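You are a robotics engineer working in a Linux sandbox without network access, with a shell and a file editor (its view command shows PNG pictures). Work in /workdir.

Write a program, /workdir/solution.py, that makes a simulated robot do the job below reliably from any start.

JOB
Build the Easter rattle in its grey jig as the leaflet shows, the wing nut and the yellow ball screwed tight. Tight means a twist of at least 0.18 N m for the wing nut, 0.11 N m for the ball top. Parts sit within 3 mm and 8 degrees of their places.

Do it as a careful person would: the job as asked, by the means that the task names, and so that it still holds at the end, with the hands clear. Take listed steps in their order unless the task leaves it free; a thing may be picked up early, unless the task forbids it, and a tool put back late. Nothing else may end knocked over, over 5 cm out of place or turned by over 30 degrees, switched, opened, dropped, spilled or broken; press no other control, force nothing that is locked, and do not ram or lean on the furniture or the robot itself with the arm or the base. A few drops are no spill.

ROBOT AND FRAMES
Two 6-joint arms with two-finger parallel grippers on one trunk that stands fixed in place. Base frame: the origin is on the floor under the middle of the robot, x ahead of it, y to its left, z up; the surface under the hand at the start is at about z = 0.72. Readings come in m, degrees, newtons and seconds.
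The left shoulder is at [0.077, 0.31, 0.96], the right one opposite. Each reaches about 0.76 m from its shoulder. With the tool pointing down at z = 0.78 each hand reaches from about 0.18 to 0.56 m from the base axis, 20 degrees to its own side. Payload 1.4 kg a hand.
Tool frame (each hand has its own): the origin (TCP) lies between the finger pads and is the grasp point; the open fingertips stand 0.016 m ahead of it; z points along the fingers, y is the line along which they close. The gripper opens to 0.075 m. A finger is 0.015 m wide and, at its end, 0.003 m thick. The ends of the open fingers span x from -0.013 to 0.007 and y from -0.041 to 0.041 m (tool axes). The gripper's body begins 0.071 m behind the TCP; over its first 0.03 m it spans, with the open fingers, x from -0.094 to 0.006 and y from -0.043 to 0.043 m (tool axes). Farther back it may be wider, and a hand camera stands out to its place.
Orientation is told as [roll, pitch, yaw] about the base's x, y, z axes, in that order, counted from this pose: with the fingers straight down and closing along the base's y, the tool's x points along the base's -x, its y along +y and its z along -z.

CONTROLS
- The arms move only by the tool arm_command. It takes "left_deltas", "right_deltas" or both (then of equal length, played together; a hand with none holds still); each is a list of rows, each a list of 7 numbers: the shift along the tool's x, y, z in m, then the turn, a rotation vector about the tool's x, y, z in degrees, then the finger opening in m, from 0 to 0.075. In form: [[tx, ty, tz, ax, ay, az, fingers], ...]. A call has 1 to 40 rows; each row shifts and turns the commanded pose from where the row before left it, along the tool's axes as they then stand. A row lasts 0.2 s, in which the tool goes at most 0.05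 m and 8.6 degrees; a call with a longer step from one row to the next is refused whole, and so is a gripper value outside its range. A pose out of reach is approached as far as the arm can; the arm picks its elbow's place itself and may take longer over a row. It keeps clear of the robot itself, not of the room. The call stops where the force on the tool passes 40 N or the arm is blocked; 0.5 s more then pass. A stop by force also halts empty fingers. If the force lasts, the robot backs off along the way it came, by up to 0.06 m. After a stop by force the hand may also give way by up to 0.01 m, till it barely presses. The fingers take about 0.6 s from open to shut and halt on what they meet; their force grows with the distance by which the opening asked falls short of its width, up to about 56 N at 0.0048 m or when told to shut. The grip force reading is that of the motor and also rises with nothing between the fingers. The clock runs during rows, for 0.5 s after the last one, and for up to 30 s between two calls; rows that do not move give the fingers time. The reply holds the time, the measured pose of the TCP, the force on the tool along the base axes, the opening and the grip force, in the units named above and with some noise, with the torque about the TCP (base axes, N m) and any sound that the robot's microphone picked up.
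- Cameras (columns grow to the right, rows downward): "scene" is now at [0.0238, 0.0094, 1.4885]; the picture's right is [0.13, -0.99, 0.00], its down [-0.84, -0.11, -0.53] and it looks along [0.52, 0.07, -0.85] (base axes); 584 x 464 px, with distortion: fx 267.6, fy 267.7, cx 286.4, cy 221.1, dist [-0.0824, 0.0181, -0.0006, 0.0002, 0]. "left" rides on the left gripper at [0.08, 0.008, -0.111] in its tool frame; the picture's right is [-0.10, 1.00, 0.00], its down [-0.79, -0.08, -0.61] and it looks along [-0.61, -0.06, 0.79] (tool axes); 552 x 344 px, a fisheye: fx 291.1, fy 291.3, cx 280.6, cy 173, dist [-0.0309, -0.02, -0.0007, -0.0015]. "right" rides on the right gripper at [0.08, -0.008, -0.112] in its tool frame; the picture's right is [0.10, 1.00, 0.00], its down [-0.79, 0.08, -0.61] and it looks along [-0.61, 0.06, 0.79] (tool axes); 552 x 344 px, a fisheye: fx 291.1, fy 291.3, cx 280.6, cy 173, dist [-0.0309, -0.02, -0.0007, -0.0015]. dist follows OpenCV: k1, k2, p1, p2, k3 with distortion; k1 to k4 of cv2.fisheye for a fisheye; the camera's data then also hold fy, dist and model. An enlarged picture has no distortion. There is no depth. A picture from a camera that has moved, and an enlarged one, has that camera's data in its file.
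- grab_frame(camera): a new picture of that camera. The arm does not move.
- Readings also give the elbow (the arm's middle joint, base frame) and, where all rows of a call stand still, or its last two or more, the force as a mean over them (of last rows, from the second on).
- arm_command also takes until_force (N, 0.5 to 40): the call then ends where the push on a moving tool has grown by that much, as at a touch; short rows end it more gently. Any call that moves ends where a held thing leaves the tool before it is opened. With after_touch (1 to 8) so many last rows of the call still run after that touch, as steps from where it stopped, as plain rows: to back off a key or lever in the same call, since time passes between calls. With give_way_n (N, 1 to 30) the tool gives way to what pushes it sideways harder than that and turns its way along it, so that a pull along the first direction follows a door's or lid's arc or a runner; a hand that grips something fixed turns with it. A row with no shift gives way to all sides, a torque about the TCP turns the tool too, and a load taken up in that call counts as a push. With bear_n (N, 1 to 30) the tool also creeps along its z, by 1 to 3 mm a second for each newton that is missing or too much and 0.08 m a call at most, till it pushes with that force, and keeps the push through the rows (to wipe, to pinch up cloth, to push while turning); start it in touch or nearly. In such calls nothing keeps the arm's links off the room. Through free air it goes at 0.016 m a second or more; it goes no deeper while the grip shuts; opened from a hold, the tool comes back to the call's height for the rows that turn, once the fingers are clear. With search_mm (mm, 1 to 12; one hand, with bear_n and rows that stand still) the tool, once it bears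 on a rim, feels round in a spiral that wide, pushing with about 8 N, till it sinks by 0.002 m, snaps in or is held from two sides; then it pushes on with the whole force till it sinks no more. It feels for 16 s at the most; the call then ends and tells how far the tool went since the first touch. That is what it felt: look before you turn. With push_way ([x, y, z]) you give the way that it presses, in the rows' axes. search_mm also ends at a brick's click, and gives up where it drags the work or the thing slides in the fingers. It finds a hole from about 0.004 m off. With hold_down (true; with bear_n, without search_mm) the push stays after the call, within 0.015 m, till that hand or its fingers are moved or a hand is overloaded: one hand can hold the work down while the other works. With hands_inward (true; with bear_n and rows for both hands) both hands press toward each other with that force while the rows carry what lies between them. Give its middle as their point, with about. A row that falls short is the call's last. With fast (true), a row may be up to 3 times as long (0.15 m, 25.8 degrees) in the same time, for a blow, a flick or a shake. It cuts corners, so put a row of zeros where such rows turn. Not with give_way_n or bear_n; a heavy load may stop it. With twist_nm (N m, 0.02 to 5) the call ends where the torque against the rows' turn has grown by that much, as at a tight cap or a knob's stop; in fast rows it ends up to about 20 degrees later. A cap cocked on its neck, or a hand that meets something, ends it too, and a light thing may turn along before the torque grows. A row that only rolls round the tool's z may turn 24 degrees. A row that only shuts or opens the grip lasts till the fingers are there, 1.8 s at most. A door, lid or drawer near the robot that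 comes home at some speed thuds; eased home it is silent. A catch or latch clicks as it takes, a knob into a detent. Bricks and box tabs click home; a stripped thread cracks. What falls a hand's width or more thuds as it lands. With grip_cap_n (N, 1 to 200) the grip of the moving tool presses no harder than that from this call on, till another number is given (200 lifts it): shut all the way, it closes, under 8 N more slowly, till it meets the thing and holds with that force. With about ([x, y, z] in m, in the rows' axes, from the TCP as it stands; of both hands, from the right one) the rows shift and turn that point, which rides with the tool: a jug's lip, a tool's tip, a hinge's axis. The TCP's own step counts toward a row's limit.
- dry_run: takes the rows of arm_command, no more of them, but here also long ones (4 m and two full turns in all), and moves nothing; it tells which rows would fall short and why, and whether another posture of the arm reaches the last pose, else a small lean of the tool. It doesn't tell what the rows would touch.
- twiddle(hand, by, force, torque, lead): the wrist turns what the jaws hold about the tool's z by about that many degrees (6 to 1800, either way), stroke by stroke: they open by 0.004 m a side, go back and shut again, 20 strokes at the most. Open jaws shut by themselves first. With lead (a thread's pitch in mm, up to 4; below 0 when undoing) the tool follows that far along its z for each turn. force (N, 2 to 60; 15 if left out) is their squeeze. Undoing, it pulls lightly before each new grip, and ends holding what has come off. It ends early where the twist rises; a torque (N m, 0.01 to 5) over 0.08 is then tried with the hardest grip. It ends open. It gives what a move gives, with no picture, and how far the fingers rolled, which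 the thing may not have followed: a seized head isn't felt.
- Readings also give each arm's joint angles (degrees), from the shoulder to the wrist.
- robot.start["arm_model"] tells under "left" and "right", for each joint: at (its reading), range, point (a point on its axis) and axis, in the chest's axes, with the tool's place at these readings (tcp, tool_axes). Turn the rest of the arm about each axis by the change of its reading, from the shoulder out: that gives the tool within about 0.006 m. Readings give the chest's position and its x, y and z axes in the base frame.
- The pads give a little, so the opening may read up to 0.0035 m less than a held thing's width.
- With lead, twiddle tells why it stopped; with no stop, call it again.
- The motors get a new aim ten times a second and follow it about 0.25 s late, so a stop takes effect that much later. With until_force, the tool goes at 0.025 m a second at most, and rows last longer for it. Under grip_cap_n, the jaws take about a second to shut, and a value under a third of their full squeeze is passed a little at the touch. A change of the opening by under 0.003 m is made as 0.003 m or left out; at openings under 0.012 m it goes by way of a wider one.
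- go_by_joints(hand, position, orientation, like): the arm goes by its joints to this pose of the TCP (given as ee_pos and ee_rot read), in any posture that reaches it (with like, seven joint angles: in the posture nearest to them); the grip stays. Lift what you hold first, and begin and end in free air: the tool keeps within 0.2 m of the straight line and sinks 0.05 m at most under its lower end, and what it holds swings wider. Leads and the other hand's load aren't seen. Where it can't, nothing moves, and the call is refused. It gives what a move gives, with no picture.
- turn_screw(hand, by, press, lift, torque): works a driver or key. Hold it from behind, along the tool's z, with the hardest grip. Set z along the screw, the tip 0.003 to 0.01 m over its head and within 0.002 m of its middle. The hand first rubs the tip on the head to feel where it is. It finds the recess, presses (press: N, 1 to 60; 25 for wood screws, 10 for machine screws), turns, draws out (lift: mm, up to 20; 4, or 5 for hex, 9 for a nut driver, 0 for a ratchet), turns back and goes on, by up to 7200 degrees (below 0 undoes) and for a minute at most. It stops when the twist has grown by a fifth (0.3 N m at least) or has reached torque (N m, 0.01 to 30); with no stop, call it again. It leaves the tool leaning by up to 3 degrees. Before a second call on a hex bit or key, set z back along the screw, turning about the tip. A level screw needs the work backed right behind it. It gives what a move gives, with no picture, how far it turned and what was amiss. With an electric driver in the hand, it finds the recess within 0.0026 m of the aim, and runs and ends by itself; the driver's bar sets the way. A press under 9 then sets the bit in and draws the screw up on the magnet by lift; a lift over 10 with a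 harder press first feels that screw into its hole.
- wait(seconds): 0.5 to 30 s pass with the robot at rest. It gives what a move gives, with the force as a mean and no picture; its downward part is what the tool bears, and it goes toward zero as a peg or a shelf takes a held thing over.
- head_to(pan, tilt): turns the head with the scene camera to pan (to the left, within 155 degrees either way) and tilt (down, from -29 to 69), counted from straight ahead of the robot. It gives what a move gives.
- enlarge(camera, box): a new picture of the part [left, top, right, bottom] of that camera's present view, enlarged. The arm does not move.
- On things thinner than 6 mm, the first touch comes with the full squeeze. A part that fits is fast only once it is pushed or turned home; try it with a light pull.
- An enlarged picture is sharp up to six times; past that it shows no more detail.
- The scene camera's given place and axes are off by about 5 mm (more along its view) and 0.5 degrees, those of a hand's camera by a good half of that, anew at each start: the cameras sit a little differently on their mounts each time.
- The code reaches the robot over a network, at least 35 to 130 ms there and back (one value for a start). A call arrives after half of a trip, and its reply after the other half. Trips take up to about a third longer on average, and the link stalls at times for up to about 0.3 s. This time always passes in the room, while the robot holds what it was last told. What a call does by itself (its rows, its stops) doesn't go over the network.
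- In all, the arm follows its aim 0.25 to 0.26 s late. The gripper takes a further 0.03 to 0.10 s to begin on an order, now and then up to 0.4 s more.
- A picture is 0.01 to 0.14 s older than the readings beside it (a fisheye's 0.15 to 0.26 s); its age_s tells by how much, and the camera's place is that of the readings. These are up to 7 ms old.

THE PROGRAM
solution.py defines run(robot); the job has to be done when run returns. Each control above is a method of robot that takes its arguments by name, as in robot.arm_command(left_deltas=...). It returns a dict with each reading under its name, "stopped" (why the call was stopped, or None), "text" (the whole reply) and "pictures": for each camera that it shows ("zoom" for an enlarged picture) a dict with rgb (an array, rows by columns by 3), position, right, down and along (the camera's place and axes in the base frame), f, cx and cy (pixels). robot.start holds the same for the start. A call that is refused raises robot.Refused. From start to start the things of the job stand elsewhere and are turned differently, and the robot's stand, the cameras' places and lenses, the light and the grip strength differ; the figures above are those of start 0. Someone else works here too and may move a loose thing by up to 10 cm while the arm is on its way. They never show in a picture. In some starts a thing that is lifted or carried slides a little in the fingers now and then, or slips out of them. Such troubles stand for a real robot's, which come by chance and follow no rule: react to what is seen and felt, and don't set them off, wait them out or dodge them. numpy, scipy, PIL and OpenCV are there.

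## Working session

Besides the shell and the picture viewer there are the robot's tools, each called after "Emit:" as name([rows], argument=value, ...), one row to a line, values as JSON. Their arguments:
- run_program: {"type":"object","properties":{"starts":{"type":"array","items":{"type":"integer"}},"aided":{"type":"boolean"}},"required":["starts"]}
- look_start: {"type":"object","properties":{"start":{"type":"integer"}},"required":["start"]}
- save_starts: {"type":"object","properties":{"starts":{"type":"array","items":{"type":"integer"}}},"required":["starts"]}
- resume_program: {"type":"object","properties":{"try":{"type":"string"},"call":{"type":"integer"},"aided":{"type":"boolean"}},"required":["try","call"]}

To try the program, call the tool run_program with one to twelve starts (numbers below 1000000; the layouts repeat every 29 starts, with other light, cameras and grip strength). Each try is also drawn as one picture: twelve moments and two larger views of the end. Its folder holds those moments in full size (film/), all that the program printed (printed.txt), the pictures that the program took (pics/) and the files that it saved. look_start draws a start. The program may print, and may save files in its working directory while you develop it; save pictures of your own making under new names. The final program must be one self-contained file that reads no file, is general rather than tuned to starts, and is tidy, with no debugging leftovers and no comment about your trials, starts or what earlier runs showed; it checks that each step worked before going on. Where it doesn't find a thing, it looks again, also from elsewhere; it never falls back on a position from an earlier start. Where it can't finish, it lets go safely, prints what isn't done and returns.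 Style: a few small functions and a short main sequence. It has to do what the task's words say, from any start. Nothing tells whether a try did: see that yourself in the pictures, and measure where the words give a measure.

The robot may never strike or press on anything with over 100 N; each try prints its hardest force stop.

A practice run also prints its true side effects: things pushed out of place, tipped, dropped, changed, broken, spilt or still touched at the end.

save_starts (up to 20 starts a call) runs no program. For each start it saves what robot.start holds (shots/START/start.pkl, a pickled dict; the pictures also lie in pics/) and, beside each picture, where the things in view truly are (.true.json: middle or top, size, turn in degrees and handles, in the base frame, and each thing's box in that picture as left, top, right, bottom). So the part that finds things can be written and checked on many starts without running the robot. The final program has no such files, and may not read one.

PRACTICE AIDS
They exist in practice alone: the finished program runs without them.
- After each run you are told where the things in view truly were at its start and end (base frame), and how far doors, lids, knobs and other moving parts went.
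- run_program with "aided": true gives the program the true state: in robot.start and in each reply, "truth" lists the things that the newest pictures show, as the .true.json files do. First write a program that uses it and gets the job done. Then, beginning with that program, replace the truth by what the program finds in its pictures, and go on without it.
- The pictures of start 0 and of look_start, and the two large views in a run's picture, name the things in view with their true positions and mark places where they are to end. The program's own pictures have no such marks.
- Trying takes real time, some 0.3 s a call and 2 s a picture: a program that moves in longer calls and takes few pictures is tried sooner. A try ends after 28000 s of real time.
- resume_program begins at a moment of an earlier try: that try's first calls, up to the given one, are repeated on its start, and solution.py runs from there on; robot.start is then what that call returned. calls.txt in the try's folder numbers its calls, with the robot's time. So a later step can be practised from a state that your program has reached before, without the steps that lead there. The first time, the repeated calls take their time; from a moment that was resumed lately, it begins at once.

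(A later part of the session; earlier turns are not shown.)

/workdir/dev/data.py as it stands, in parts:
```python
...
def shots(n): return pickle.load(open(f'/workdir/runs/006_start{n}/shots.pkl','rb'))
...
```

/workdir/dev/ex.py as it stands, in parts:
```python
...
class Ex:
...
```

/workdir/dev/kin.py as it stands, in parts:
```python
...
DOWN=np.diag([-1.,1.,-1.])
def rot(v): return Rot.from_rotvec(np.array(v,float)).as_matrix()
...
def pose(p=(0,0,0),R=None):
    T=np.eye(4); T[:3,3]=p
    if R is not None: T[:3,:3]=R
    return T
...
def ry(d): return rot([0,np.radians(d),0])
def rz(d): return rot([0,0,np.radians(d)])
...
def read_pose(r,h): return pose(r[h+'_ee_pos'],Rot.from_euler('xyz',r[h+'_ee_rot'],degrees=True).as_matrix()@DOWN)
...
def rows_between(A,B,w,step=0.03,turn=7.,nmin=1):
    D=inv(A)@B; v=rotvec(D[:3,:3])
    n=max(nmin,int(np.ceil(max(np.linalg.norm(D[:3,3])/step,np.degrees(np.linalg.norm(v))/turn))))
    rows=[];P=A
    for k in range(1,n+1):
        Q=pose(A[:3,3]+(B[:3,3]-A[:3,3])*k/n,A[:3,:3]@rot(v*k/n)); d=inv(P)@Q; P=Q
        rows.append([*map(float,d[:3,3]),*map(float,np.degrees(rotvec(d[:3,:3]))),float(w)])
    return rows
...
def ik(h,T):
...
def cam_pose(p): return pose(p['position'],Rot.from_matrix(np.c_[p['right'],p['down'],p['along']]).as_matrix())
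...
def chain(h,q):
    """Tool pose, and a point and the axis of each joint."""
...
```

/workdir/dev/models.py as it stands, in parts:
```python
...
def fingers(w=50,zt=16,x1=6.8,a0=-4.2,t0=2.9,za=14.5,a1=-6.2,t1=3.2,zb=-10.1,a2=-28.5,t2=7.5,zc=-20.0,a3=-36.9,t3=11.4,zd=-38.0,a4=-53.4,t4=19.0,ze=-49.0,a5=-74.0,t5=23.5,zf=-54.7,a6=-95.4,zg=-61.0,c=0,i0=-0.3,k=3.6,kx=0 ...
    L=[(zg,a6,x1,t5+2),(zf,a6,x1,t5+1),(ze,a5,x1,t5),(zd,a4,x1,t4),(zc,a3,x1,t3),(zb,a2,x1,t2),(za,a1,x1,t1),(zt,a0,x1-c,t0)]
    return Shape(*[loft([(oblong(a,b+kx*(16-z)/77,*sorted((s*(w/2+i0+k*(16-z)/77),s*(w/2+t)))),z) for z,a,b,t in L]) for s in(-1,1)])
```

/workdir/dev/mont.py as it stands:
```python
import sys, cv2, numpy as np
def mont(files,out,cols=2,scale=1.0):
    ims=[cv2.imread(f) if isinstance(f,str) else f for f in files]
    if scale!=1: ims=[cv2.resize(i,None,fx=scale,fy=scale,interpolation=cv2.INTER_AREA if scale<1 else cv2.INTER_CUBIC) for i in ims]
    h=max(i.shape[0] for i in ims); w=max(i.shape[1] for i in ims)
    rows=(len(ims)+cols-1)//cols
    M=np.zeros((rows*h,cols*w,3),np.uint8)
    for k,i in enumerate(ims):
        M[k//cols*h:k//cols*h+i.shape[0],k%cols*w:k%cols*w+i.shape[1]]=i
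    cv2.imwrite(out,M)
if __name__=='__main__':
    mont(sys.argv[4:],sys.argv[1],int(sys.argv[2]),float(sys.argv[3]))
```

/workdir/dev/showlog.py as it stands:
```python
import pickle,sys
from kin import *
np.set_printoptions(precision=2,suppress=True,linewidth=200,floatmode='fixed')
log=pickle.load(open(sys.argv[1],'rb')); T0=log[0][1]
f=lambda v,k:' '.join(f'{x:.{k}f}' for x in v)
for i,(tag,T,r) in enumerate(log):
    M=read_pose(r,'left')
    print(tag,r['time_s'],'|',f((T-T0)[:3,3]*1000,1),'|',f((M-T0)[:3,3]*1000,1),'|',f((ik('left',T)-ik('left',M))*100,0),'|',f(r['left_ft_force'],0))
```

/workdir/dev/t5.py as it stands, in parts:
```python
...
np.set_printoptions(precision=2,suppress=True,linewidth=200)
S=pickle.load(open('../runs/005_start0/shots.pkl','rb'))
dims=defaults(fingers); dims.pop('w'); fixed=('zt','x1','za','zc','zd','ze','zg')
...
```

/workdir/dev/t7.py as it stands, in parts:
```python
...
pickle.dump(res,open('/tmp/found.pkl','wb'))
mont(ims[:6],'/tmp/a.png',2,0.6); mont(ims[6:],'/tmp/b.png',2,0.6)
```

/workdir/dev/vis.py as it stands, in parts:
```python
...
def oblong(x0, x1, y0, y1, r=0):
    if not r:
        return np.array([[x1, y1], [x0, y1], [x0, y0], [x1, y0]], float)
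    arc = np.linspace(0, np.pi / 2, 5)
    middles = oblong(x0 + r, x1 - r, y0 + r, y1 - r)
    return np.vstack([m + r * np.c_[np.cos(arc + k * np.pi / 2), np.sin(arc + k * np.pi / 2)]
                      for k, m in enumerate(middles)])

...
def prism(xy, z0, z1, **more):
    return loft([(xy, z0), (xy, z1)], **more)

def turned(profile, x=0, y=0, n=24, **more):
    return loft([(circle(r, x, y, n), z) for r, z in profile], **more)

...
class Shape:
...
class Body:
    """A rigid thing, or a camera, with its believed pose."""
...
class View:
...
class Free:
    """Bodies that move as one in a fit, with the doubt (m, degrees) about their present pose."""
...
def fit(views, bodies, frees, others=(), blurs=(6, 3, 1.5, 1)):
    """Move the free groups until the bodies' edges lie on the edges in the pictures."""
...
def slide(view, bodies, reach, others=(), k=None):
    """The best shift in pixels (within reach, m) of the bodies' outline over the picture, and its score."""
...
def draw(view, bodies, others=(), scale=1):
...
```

```bash
cd /workdir/dev; python showlog.py ../runs/008_start0/log.pkl
```

```text
go 3.2 | 0.0 0.0 0.0 | -1.2 0.5 -1.1 | 1 30 -73 49 -6 -19 | -10 4 -1
wait 4.8 | 0.0 0.0 0.0 | -0.9 0.7 -0.8 | 2 32 -71 51 -13 -20 | -2 1 -0
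zero 5.6 | 0.0 0.0 0.0 | -0.9 0.7 -0.8 | 2 32 -71 51 -13 -20 | -2 1 -1
zero 6.4 | 0.0 0.0 0.0 | -0.9 0.7 -0.8 | 2 32 -71 51 -13 -20 | -3 1 -0
zero 7.2 | 0.0 0.0 0.0 | -0.9 0.7 -0.8 | 2 32 -71 51 -13 -20 | -3 2 0
zero 8.0 | 0.0 0.0 0.0 | -0.9 0.7 -0.8 | 2 32 -71 51 -13 -20 | -3 1 0
zero 8.8 | 0.0 0.0 0.0 | -0.9 0.7 -0.8 | 2 32 -71 51 -13 -20 | -2 1 -1
zero 9.7 | 0.0 0.0 0.0 | -0.9 0.7 -0.8 | 2 32 -71 51 -13 -20 | -2 2 -1
zero 10.5 | 0.0 0.0 0.0 | -0.9 0.7 -0.8 | 2 32 -71 51 -13 -20 | -2 1 -0
zero 11.3 | 0.0 0.0 0.0 | -0.9 0.7 -0.8 | 2 32 -71 51 -13 -20 | -3 2 -0
zero5 12.9 | 0.0 0.0 0.0 | -0.9 0.7 -0.8 | 2 32 -71 51 -13 -20 | -2 1 -1
zero5 14.5 | 0.0 0.0 0.0 | -0.9 0.7 -0.8 | 2 32 -71 51 -13 -20 | -2 1 -1
zero5 16.1 | 0.0 0.0 0.0 | -0.9 0.7 -0.8 | 2 32 -71 51 -13 -20 | -2 2 0
zero5 17.8 | 0.0 0.0 0.0 | -0.9 0.7 -0.8 | 2 32 -71 51 -13 -20 | -2 0 -1
tiny 18.6 | 0.0 0.0 0.0 | -0.9 0.7 -0.8 | 2 32 -71 51 -13 -20 | -2 1 -0
tiny 19.4 | 0.0 0.0 0.0 | -0.9 0.7 -0.8 | 2 32 -71 51 -13 -20 | -2 0 -0
tiny 20.2 | 0.0 0.0 0.0 | -0.9 0.7 -0.8 | 2 33 -72 51 -13 -20 | -1 2 -1
tiny 21.0 | 0.0 0.0 0.0 | -0.9 0.7 -0.8 | 2 33 -72 51 -13 -20 | -2 1 -1
tiny 21.8 | 0.0 0.0 0.0 | -0.9 0.7 -0.8 | 2 33 -73 52 -13 -20 | -3 0 -0
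tiny 22.7 | 0.1 0.0 0.0 | -0.9 0.7 -0.8 | 2 33 -73 52 -13 -20 | -4 1 -0
step 23.5 | 0.7 0.0 0.0 | 0.5 0.4 0.3 | 1 31 -47 43 -15 -26 | -3 1 -0
wait 24.6 | 0.7 0.0 0.0 | 0.5 0.4 0.3 | 1 31 -47 43 -15 -26 | -2 0 -0
step 25.4 | 1.3 0.0 0.0 | 0.9 0.3 0.5 | -1 36 -50 42 -15 -27 | -9 2 -2
wait 26.5 | 1.3 0.0 0.0 | 1.6 0.4 0.9 | 5 29 -31 36 -7 -23 | -2 1 0
step 27.3 | 1.9 0.0 0.0 | 1.6 0.4 0.9 | 3 43 -53 45 -8 -26 | -2 1 0
wait 28.4 | 1.9 0.0 0.0 | 1.6 0.4 0.9 | 3 43 -53 45 -8 -26 | -2 1 0
step 29.2 | 2.5 0.0 0.0 | 2.0 0.4 1.2 | 2 48 -56 42 -8 -26 | -2 1 -0
wait 30.3 | 2.5 0.0 0.0 | 2.0 0.4 1.2 | 2 48 -56 42 -8 -26 | -2 1 0
step 31.1 | 3.1 0.0 0.0 | 2.4 0.3 1.4 | 0 53 -59 41 -8 -28 | -4 1 -1
wait 32.2 | 3.1 0.0 0.0 | 2.6 0.2 1.7 | -0 49 -46 32 -9 -29 | -3 1 -1
step 33.1 | 3.7 0.0 0.0 | 2.6 0.2 1.7 | -2 63 -68 41 -9 -31 | -1 1 -1
wait 34.2 | 3.7 0.0 0.0 | 2.6 0.2 1.7 | -2 63 -68 41 -9 -31 | -3 0 -0
still 35.6 | 4.3 0.0 0.0 | 3.7 0.1 2.1 | -5 45 -29 12 -16 -31 | -3 -0 0
still 37.0 | 4.9 0.0 0.0 | 3.6 0.0 1.6 | -8 60 -63 34 -18 -34 | -2 0 0
still 38.4 | 5.5 0.0 0.0 | 4.8 0.0 1.8 | -6 46 -37 20 -17 -32 | -2 1 -0
still 39.8 | 6.1 0.0 0.0 | 5.6 -0.1 1.1 | -7 39 -41 32 -17 -33 | -2 2 0
still 41.2 | 6.7 0.0 0.0 | 5.7 -0.3 1.5 | -11 51 -52 32 -18 -37 | -2 1 0
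still 42.6 | 7.3 0.0 0.0 | 7.1 -0.6 1.8 | -12 31 -13 13 -19 -38 | -3 -0 0
still 44.1 | 7.9 0.0 0.0 | 7.1 -0.6 1.8 | -14 45 -37 23 -19 -40 | -2 -0 0
still 45.5 | 8.5 0.0 0.0 | 8.3 -0.8 1.7 | -14 30 -13 15 -19 -40 | -2 0 -1
five 47.1 | 9.1 0.0 0.0 | 8.8 -0.3 1.9 | -8 36 -18 13 -18 -34 | -2 -0 -1
five 48.7 | 9.7 0.0 0.0 | 9.8 -0.7 2.3 | -11 23 11 -6 -15 -27 | -1 1 -0
five 50.3 | 10.3 0.0 0.0 | 9.8 -0.7 2.3 | -13 38 -12 3 -16 -29 | -2 0 -0
five 52.0 | 10.9 0.0 0.0 | 10.6 -0.4 2.2 | -11 40 -19 11 -20 -19 | -2 0 0
five 53.6 | 11.5 0.0 0.0 | 12.4 -1.5 3.2 | -20 7 57 -30 -22 -28 | -2 0 -0
five 55.2 | 12.1 0.0 0.0 | 12.3 -1.4 3.0 | -21 24 25 -14 -23 -30 | 1 -0 1
five 56.8 | 12.7 0.0 0.0 | 12.0 -1.1 3.1 | -21 33 14 -28 -22 -25 | -1 0 -0
five 58.4 | 13.3 0.0 0.0 | 13.0 -1.5 3.3 | -24 36 11 -12 -24 -33 | -2 -0 -1
until 59.2 | 13.9 0.0 0.0 | 13.9 -1.1 3.5 | -18 32 23 -21 -22 -27 | -3 1 0
until 60.0 | 14.5 0.0 0.0 | 14.5 -1.1 2.8 | -21 23 24 -20 -29 -27 | -2 -0 -1
until 60.9 | 15.1 0.0 0.0 | 15.0 -1.2 3.0 | -20 18 38 -36 -21 -24 | -3 -0 -1
until 61.7 | 15.7 0.0 0.0 | 15.0 -1.2 3.0 | -22 32 13 -25 -22 -26 | -3 -1 -0
until 62.5 | 16.3 0.0 0.0 | 15.8 -1.1 3.0 | -20 28 20 -29 -21 -24 | -9 1 -1
until 63.4 | 16.9 0.0 0.0 | 17.1 -1.8 3.2 | -29 14 47 -32 -32 -34 | -9 2 -1
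until 64.2 | 17.5 0.0 0.0 | 18.0 -1.8 3.9 | -25 16 58 -38 -24 -33 | -3 -0 -2
until 65.0 | 18.1 0.0 0.0 | 18.0 -1.8 3.9 | -27 31 33 -28 -25 -35 | -3 1 -0
down 66.5 | 18.1 0.0 -2.0 | 18.5 -2.0 2.8 | -30 12 86 -69 -32 -36 | -2 0 -0
down 67.9 | 18.1 0.0 -4.0 | 19.4 -2.5 2.3 | -30 12 117 -79 -23 -33 | 0 0 0
down 69.3 | 18.1 0.0 -6.0 | 18.6 -2.2 -1.2 | -32 10 90 -70 -33 -38 | -2 1 0
down 70.7 | 18.1 0.0 -8.0 | 18.3 -2.5 -3.4 | -34 22 64 -51 -23 -32 | -0 -0 0
down 72.1 | 18.1 0.0 -10.0 | 18.7 -2.6 -4.2 | -36 23 89 -69 -32 -37 | -0 -0 1
down 73.5 | 18.1 0.0 -12.0 | 18.6 -2.3 -7.2 | -33 10 90 -73 -30 -29 | -1 0 0
down 75.0 | 18.1 0.0 -14.0 | 18.4 -2.7 -9.7 | -36 19 62 -45 -24 -34 | 1 -0 1
down 76.4 | 18.1 0.0 -16.0 | 17.8 -2.6 -12.1 | -37 19 56 -53 -24 -31 | 1 -1 1
```

```bash
cd /workdir; sed -n '1,3p;16,24p;45,47p' runs/008_start0/calls.txt | cut -c1-330
cat > solution.py <<'E'
import sys
sys.path.insert(0,'/workdir/dev')
from ex import *
def run(robot):
    e=Ex(robot); log=[]
    h='left'
    T0=pose([0.50,0.15,0.90],rz(-60)@ry(-25)@DOWN)
    def go(T,tag,n=1,still=0,**k):
        rows=[]
        for row in rows_between(e.cmd[h],T,0.075,nmin=n):
            row=[*np.round(row[:3],4).tolist(),*np.round(row[3:6],2).tolist(),0.075]; rows.append(row); e.cmd[h]=e.cmd[h]@pose(row[:3],rot(np.radians(row[3:6])))
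        r=robot.arm_command(left_deltas=rows+[[0,0,0,0,0,0,.075]]*still,**k)
        log.append((tag,e.cmd[h],{k:v for k,v in r.items() if k!='pictures'})); return r
    def wait(s):
        r=robot.wait(seconds=s); log.append(('wait',e.cmd[h],{k:v for k,v in r.items() if k!='pictures'}))
    r=go(T0,'go'); wait(1); q=ik(h,e.cmd[h])
    for j in(3,4):
        for s in [1]*8+[-1]*12+[1]*4:
            q[j]+=s*0.1; go(chain(h,q)[0],f'J{j+1}',1,2)
    for i in range(10):
        r=robot.arm_command(left_deltas=[[0,0,0,0.004,0,0,.075]]*40); log.append(('r.004',e.cmd[h],r))
        if i==3: break
    for i in range(2):
        r=robot.arm_command(left_deltas=[[0,0,0,0,0,0.04,.075]]*40); log.append(('rz.04',e.cmd[h],r))
    for i in range(2):
        r=robot.arm_command(left_deltas=[[0,0.00004,0,0,0,0,.075]]*40); log.append(('y.04',e.cmd[h],r))
    pickle.dump(log,open('log.pkl','wb'))
E
```

```text
1 3.2 s arm_command
2 4.8 s wait
3 5.6 s arm_command
16 19.4 s arm_command
17 20.2 s arm_command
18 21.0 s arm_command
19 21.8 s arm_command
20 22.7 s arm_command
21 23.5 s arm_command
22 24.6 s wait
23 25.4 s arm_command
24 26.5 s wait
45 53.6 s arm_command
46 55.2 s arm_command
47 56.8 s arm_command
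```

Emit:
run_program(starts=[0])

```text
start 0: the program ran to its end; ended at 132 s after 58 calls; force stops 0; side effects: none; picture: runs/009_start0/film.png
truly, at the start (base frame, m): rattle handle middle [0.563, -0.235, 0.789], turned -117.0 degrees; plain cheek middle [0.488, 0.42, 0.751], turned -146.0 degrees; cog wheel middle [0.453, 0.203, 0.732], turned -121.0 degrees; slotted end block middle [0.401, 0.065, 0.733], turned -40.0 degrees; wooden reed middle [0.528, -0.324, 0.753], turned -117.0 degrees; painted cheek middle [0.343, 0.388, 0.738], turned -89.0 degrees; wing nut middle [0.573, 0.175, 0.727], turned -139.0 degrees; ball top middle [0.323, 0.212, 0.734], turned 169.0 degrees; cheek rest middle [0.388, 0.389, 0.727], turned -89.0 degrees; rattle parts block middle [0.518, -0.279, 0.735], turned -117.0 degrees
truly, at the end (base frame, m): rattle handle middle [0.563, -0.235, 0.789], turned -117.0 degrees; plain cheek middle [0.488, 0.42, 0.751], turned -146.0 degrees; cog wheel middle [0.453, 0.203, 0.732], turned -121.0 degrees; slotted end block middle [0.401, 0.065, 0.733], turned -40.0 degrees; wooden reed middle [0.528, -0.324, 0.753], turned -117.0 degrees; painted cheek middle [0.343, 0.388, 0.738], turned -89.0 degrees; ball top middle [0.323, 0.212, 0.734], turned 169.0 degrees; cheek rest middle [0.388, 0.389, 0.727], turned -89.0 degrees; rattle leaflet middle [0.806, 0.321, 0.853], turned -90.0 degrees; rattle parts block middle [0.518, -0.279, 0.735], turned -117.0 degrees; candelabrum leaflet middle [0.781, -0.14, 0.853], turned 90.0 degrees
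```

```bash
cd /workdir/dev; python showlog.py ../runs/009_start0/log.pkl
```

```text
go 3.2 | 0.0 0.0 0.0 | -0.5 1.5 -0.5 | 5 25 -48 29 -34 -19 | 5 -1 2
wait 4.8 | 0.0 0.0 0.0 | -0.6 0.7 -0.5 | -5 21 -42 26 -34 -19 | 0 0 -0
J4 6.0 | -0.4 0.1 -0.0 | -0.3 0.6 -0.5 | -8 19 -41 44 -43 -23 | 0 0 0
J4 7.2 | -0.8 0.2 -0.2 | -1.3 0.7 -2.0 | -10 25 -80 74 -43 -21 | 2 -0 -0
J4 8.4 | -1.2 0.3 -0.2 | -1.3 0.8 -2.1 | -6 18 -72 75 -33 -15 | 1 1 0
J4 9.7 | -1.6 0.4 -0.3 | -2.2 0.9 -0.5 | -5 -3 7 -25 -22 1 | -2 -0 -0
J4 10.9 | -2.0 0.6 -0.4 | -2.4 1.4 -0.7 | -2 10 -19 2 -26 11 | -1 0 -0
J4 12.1 | -2.4 0.7 -0.5 | -2.4 1.4 -0.7 | -2 11 -20 11 -27 11 | -1 0 -0
J4 13.3 | -2.8 0.8 -0.5 | -2.5 1.1 -0.7 | -6 11 -21 24 -27 7 | 0 -0 -0
J4 14.5 | -3.2 1.0 -0.7 | -2.5 1.1 -0.7 | -7 10 -17 31 -27 6 | 1 0 -0
J4 15.7 | -2.8 0.8 -0.5 | -2.4 1.7 -0.7 | 2 12 -23 22 -25 14 | -1 -0 -1
J4 16.9 | -2.4 0.7 -0.5 | -2.4 1.4 -0.7 | -2 11 -20 11 -27 11 | -1 1 -0
J4 18.2 | -2.0 0.6 -0.4 | -1.1 1.4 0.3 | 2 -3 22 -13 -25 12 | -2 1 -1
J4 19.4 | -1.6 0.4 -0.3 | -1.1 1.4 0.3 | 3 -4 24 -25 -25 12 | -2 -0 -0
J4 20.6 | -1.2 0.3 -0.2 | -1.1 0.5 -0.6 | -0 -5 1 -0 -6 6 | 2 1 1
J4 21.8 | -0.8 0.2 -0.2 | -1.2 -0.0 -0.5 | -7 -7 8 -16 -5 10 | -0 -1 1
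J4 23.0 | -0.4 0.1 -0.0 | -0.9 -0.1 -0.2 | -7 -0 1 -11 -6 5 | -2 -0 -1
J4 24.2 | 0.0 -0.0 -0.0 | -0.9 -0.1 -0.2 | -7 0 0 -21 -6 5 | -1 1 -0
J4 25.5 | 0.4 -0.1 0.1 | 1.3 -1.3 2.1 | -14 -11 63 -42 -4 5 | 6 -1 1
J4 26.8 | 0.8 -0.2 0.2 | 1.7 -0.8 1.8 | -6 -17 66 -49 -5 3 | 1 0 1
J4 28.0 | 1.2 -0.3 0.2 | 1.0 -0.6 0.2 | -6 -19 36 -42 -4 7 | 1 -0 -0
J4 29.2 | 1.6 -0.4 0.3 | 1.3 -0.2 0.5 | -1 -23 48 -62 -3 12 | -0 -0 -1
J4 30.4 | 1.2 -0.3 0.2 | 1.5 -0.6 0.6 | -5 -15 37 -32 -5 4 | 0 0 -0
J4 31.6 | 0.8 -0.2 0.2 | 0.7 -0.5 -0.5 | -6 -14 11 -12 -4 7 | 1 0 0
J4 32.8 | 0.4 -0.1 0.1 | 0.7 -0.5 -0.5 | -6 -14 11 -0 -4 7 | 1 -0 1
J4 34.0 | 0.0 -0.0 -0.0 | -0.6 -0.0 -1.3 | -5 -10 -8 -3 -5 7 | -1 -0 -1
J5 35.2 | 0.1 0.3 -0.0 | -0.6 -0.0 -1.3 | -5 -11 -8 -3 6 8 | -1 -0 -1
J5 36.5 | 0.1 0.6 -0.1 | -0.6 -0.0 -1.3 | -5 -11 -7 -4 15 8 | -1 0 -0
J5 37.7 | 0.3 0.9 -0.1 | -0.6 0.5 -1.3 | 0 -6 -16 2 24 3 | -0 0 -1
J5 38.9 | 0.4 1.2 -0.2 | -0.0 0.3 -2.1 | -5 2 -50 55 19 -1 | 2 -0 0
J5 40.1 | 0.5 1.4 -0.1 | 0.3 1.1 -0.1 | -4 -6 13 -17 2 5 | 0 0 1
J5 41.3 | 0.6 1.6 -0.2 | 0.3 1.1 -0.1 | -4 -6 14 -18 12 5 | 0 -0 -0
J5 42.5 | 0.6 1.9 -0.2 | 0.3 1.1 -0.1 | -3 -7 14 -17 22 5 | 0 1 -1
J5 43.7 | 0.8 2.2 -0.3 | 0.4 1.7 -0.2 | 3 -3 6 -13 30 2 | -1 0 0
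J5 45.0 | 0.6 1.9 -0.2 | 0.4 1.7 -0.2 | 4 -5 8 -13 21 3 | -2 1 -1
J5 46.2 | 0.6 1.6 -0.2 | 0.4 1.7 -0.2 | 4 -4 8 -13 11 3 | -2 1 -0
J5 47.4 | 0.5 1.4 -0.1 | 0.3 1.3 -0.2 | -1 -5 9 -15 3 8 | -1 0 -0
J5 48.6 | 0.4 1.2 -0.2 | 0.9 2.1 0.2 | 9 2 6 -4 -8 4 | 2 -1 -1
J5 49.8 | 0.3 0.9 -0.1 | 0.7 1.0 0.0 | -7 -9 20 -13 -26 -0 | 2 -0 0
J5 51.0 | 0.1 0.5 -0.1 | 0.5 0.5 0.1 | -13 -9 24 -18 -35 4 | -0 0 -0
J5 52.2 | 0.1 0.3 -0.0 | 0.4 0.4 -1.0 | 1 -10 -5 14 -1 7 | 1 -0 1
J5 53.5 | 0.0 -0.0 -0.0 | 0.4 0.4 -1.0 | 1 -9 -6 14 -12 7 | 2 0 0
J5 54.7 | -0.1 -0.3 0.1 | 0.4 0.4 -1.0 | 1 -9 -7 15 -22 6 | 2 0 1
J5 55.9 | -0.1 -0.6 0.1 | 0.4 0.4 -1.0 | 1 -8 -8 14 -32 7 | 1 -1 0
J5 57.1 | -0.3 -0.9 0.2 | -0.2 0.2 -1.4 | 10 -4 -27 25 -7 7 | 2 -0 0
J5 58.3 | -0.4 -1.2 0.1 | -0.4 -0.2 -1.5 | 5 -3 -30 25 -14 12 | 2 0 -0
J5 59.5 | -0.3 -0.9 0.2 | -0.4 -0.2 -1.5 | 4 -4 -29 26 -5 12 | 2 -1 -0
J5 60.8 | -0.1 -0.6 0.1 | -0.5 -0.0 -0.7 | 3 -0 -13 2 -5 3 | -2 -0 -1
J5 62.0 | -0.1 -0.3 0.1 | -0.5 -0.0 -0.7 | 3 -1 -12 2 4 2 | -2 -0 -0
J5 63.2 | 0.0 -0.0 -0.0 | -0.5 -0.0 -0.7 | 3 -1 -11 1 15 3 | -1 1 0
r.004 71.8 | 0.0 -0.0 -0.0 | -0.5 -0.0 -0.7 | 3 -1 -11 1 15 3 | -2 0 -1
r.004 80.4 | 0.0 -0.0 -0.0 | -0.5 -0.0 -0.7 | 3 -1 -11 1 15 3 | -1 0 -1
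r.004 89.0 | 0.0 -0.0 -0.0 | -0.5 -0.0 -0.7 | 3 -1 -11 1 15 3 | -2 0 -0
r.004 97.6 | 0.0 -0.0 -0.0 | -0.5 -0.0 -0.7 | 3 -1 -11 1 15 3 | -2 2 -1
rz.04 106.2 | 0.0 -0.0 -0.0 | -0.5 -0.1 -2.0 | -5 17 -74 55 19 119 | 1 -1 -0
rz.04 114.9 | 0.0 -0.0 -0.0 | -0.5 0.5 -2.2 | -10 34 -104 63 13 271 | 3 -1 -0
y.04 123.5 | 0.0 -0.0 -0.0 | -0.5 0.5 -2.2 | -10 34 -104 63 13 271 | 2 -0 -0
y.04 132.1 | 0.0 -0.0 -0.0 | -0.5 0.5 -2.2 | -10 34 -104 63 13 271 | 3 -1 1
```

```bash
cd /workdir
cd dev; python - <<'E'
import pickle
from models import *
from mont import mont
S=pickle.load(open('../runs/005_start0/shots.pkl','rb'))
print([(i,s['tag'],s['cam']) for i,s in enumerate(S)])
def hand(side):
    look=np.array([-.61,-.06*side,.79]); right=np.array([-.1*side,1,0]); R=np.c_[right,np.cross(look,right),look]; c=np.array([80,8*side,-111])@R
    return Shape(prism(oblong(-96,7,-43,43),-101,-61),turned([(29,-166),(29,-101)],-44),prism(oblong(c[0]-16,c[0]+16,c[1]-16,c[1]+16),c[2]-28,c[2]+2,R=R))
ims=[]
for i,s in enumerate(S):
    if s['tag']=='own' or s['cam']=='left': continue
    v=View(s,Body(None,cam_pose(s))); T=read_pose(s['read'],'left'); f=Body(fingers(s['read']['left_width']*1000),T); f.shape.sharp[:]=False
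    sc,d=slide(v,[f],0.025); f.T=pose(d)@T
    fit([v],[f],[Free([f],.005,3)],blurs=(6,4,3,2))
    im=draw(v,[f,Body(hand(1),f.T)]); cv2.putText(im,str(i),(5,18),0,0.6,(255,0,255),2); ims.append(im)
mont(ims[:9],'/tmp/a.png',3,0.8)
E
```

```text
[(0, 'own', 'left'), (1, 'own', 'left'), (2, 'own', 'left'), (3, 'own', 'left'), (4, 'own', 'right'), (5, 'own', 'right'), (6, 'own', 'right'), (7, 'own', 'right'), (8, 'all', 'right'), (9, 'tips', 'right'), (10, 'all', 'scene'), (11, 'all', 'right'), (12, 'tips', 'right'), (13, 'all', 'scene'), (14, 'all', 'right'), (15, 'tips', 'right'), (16, 'all', 'scene'), (17, 'all', 'right'), (18, 'tips', 'right'), (19, 'all', 'scene'), (20, 'all', 'right'), (21, 'tips', 'right'), (22, 'all', 'scene')]
```

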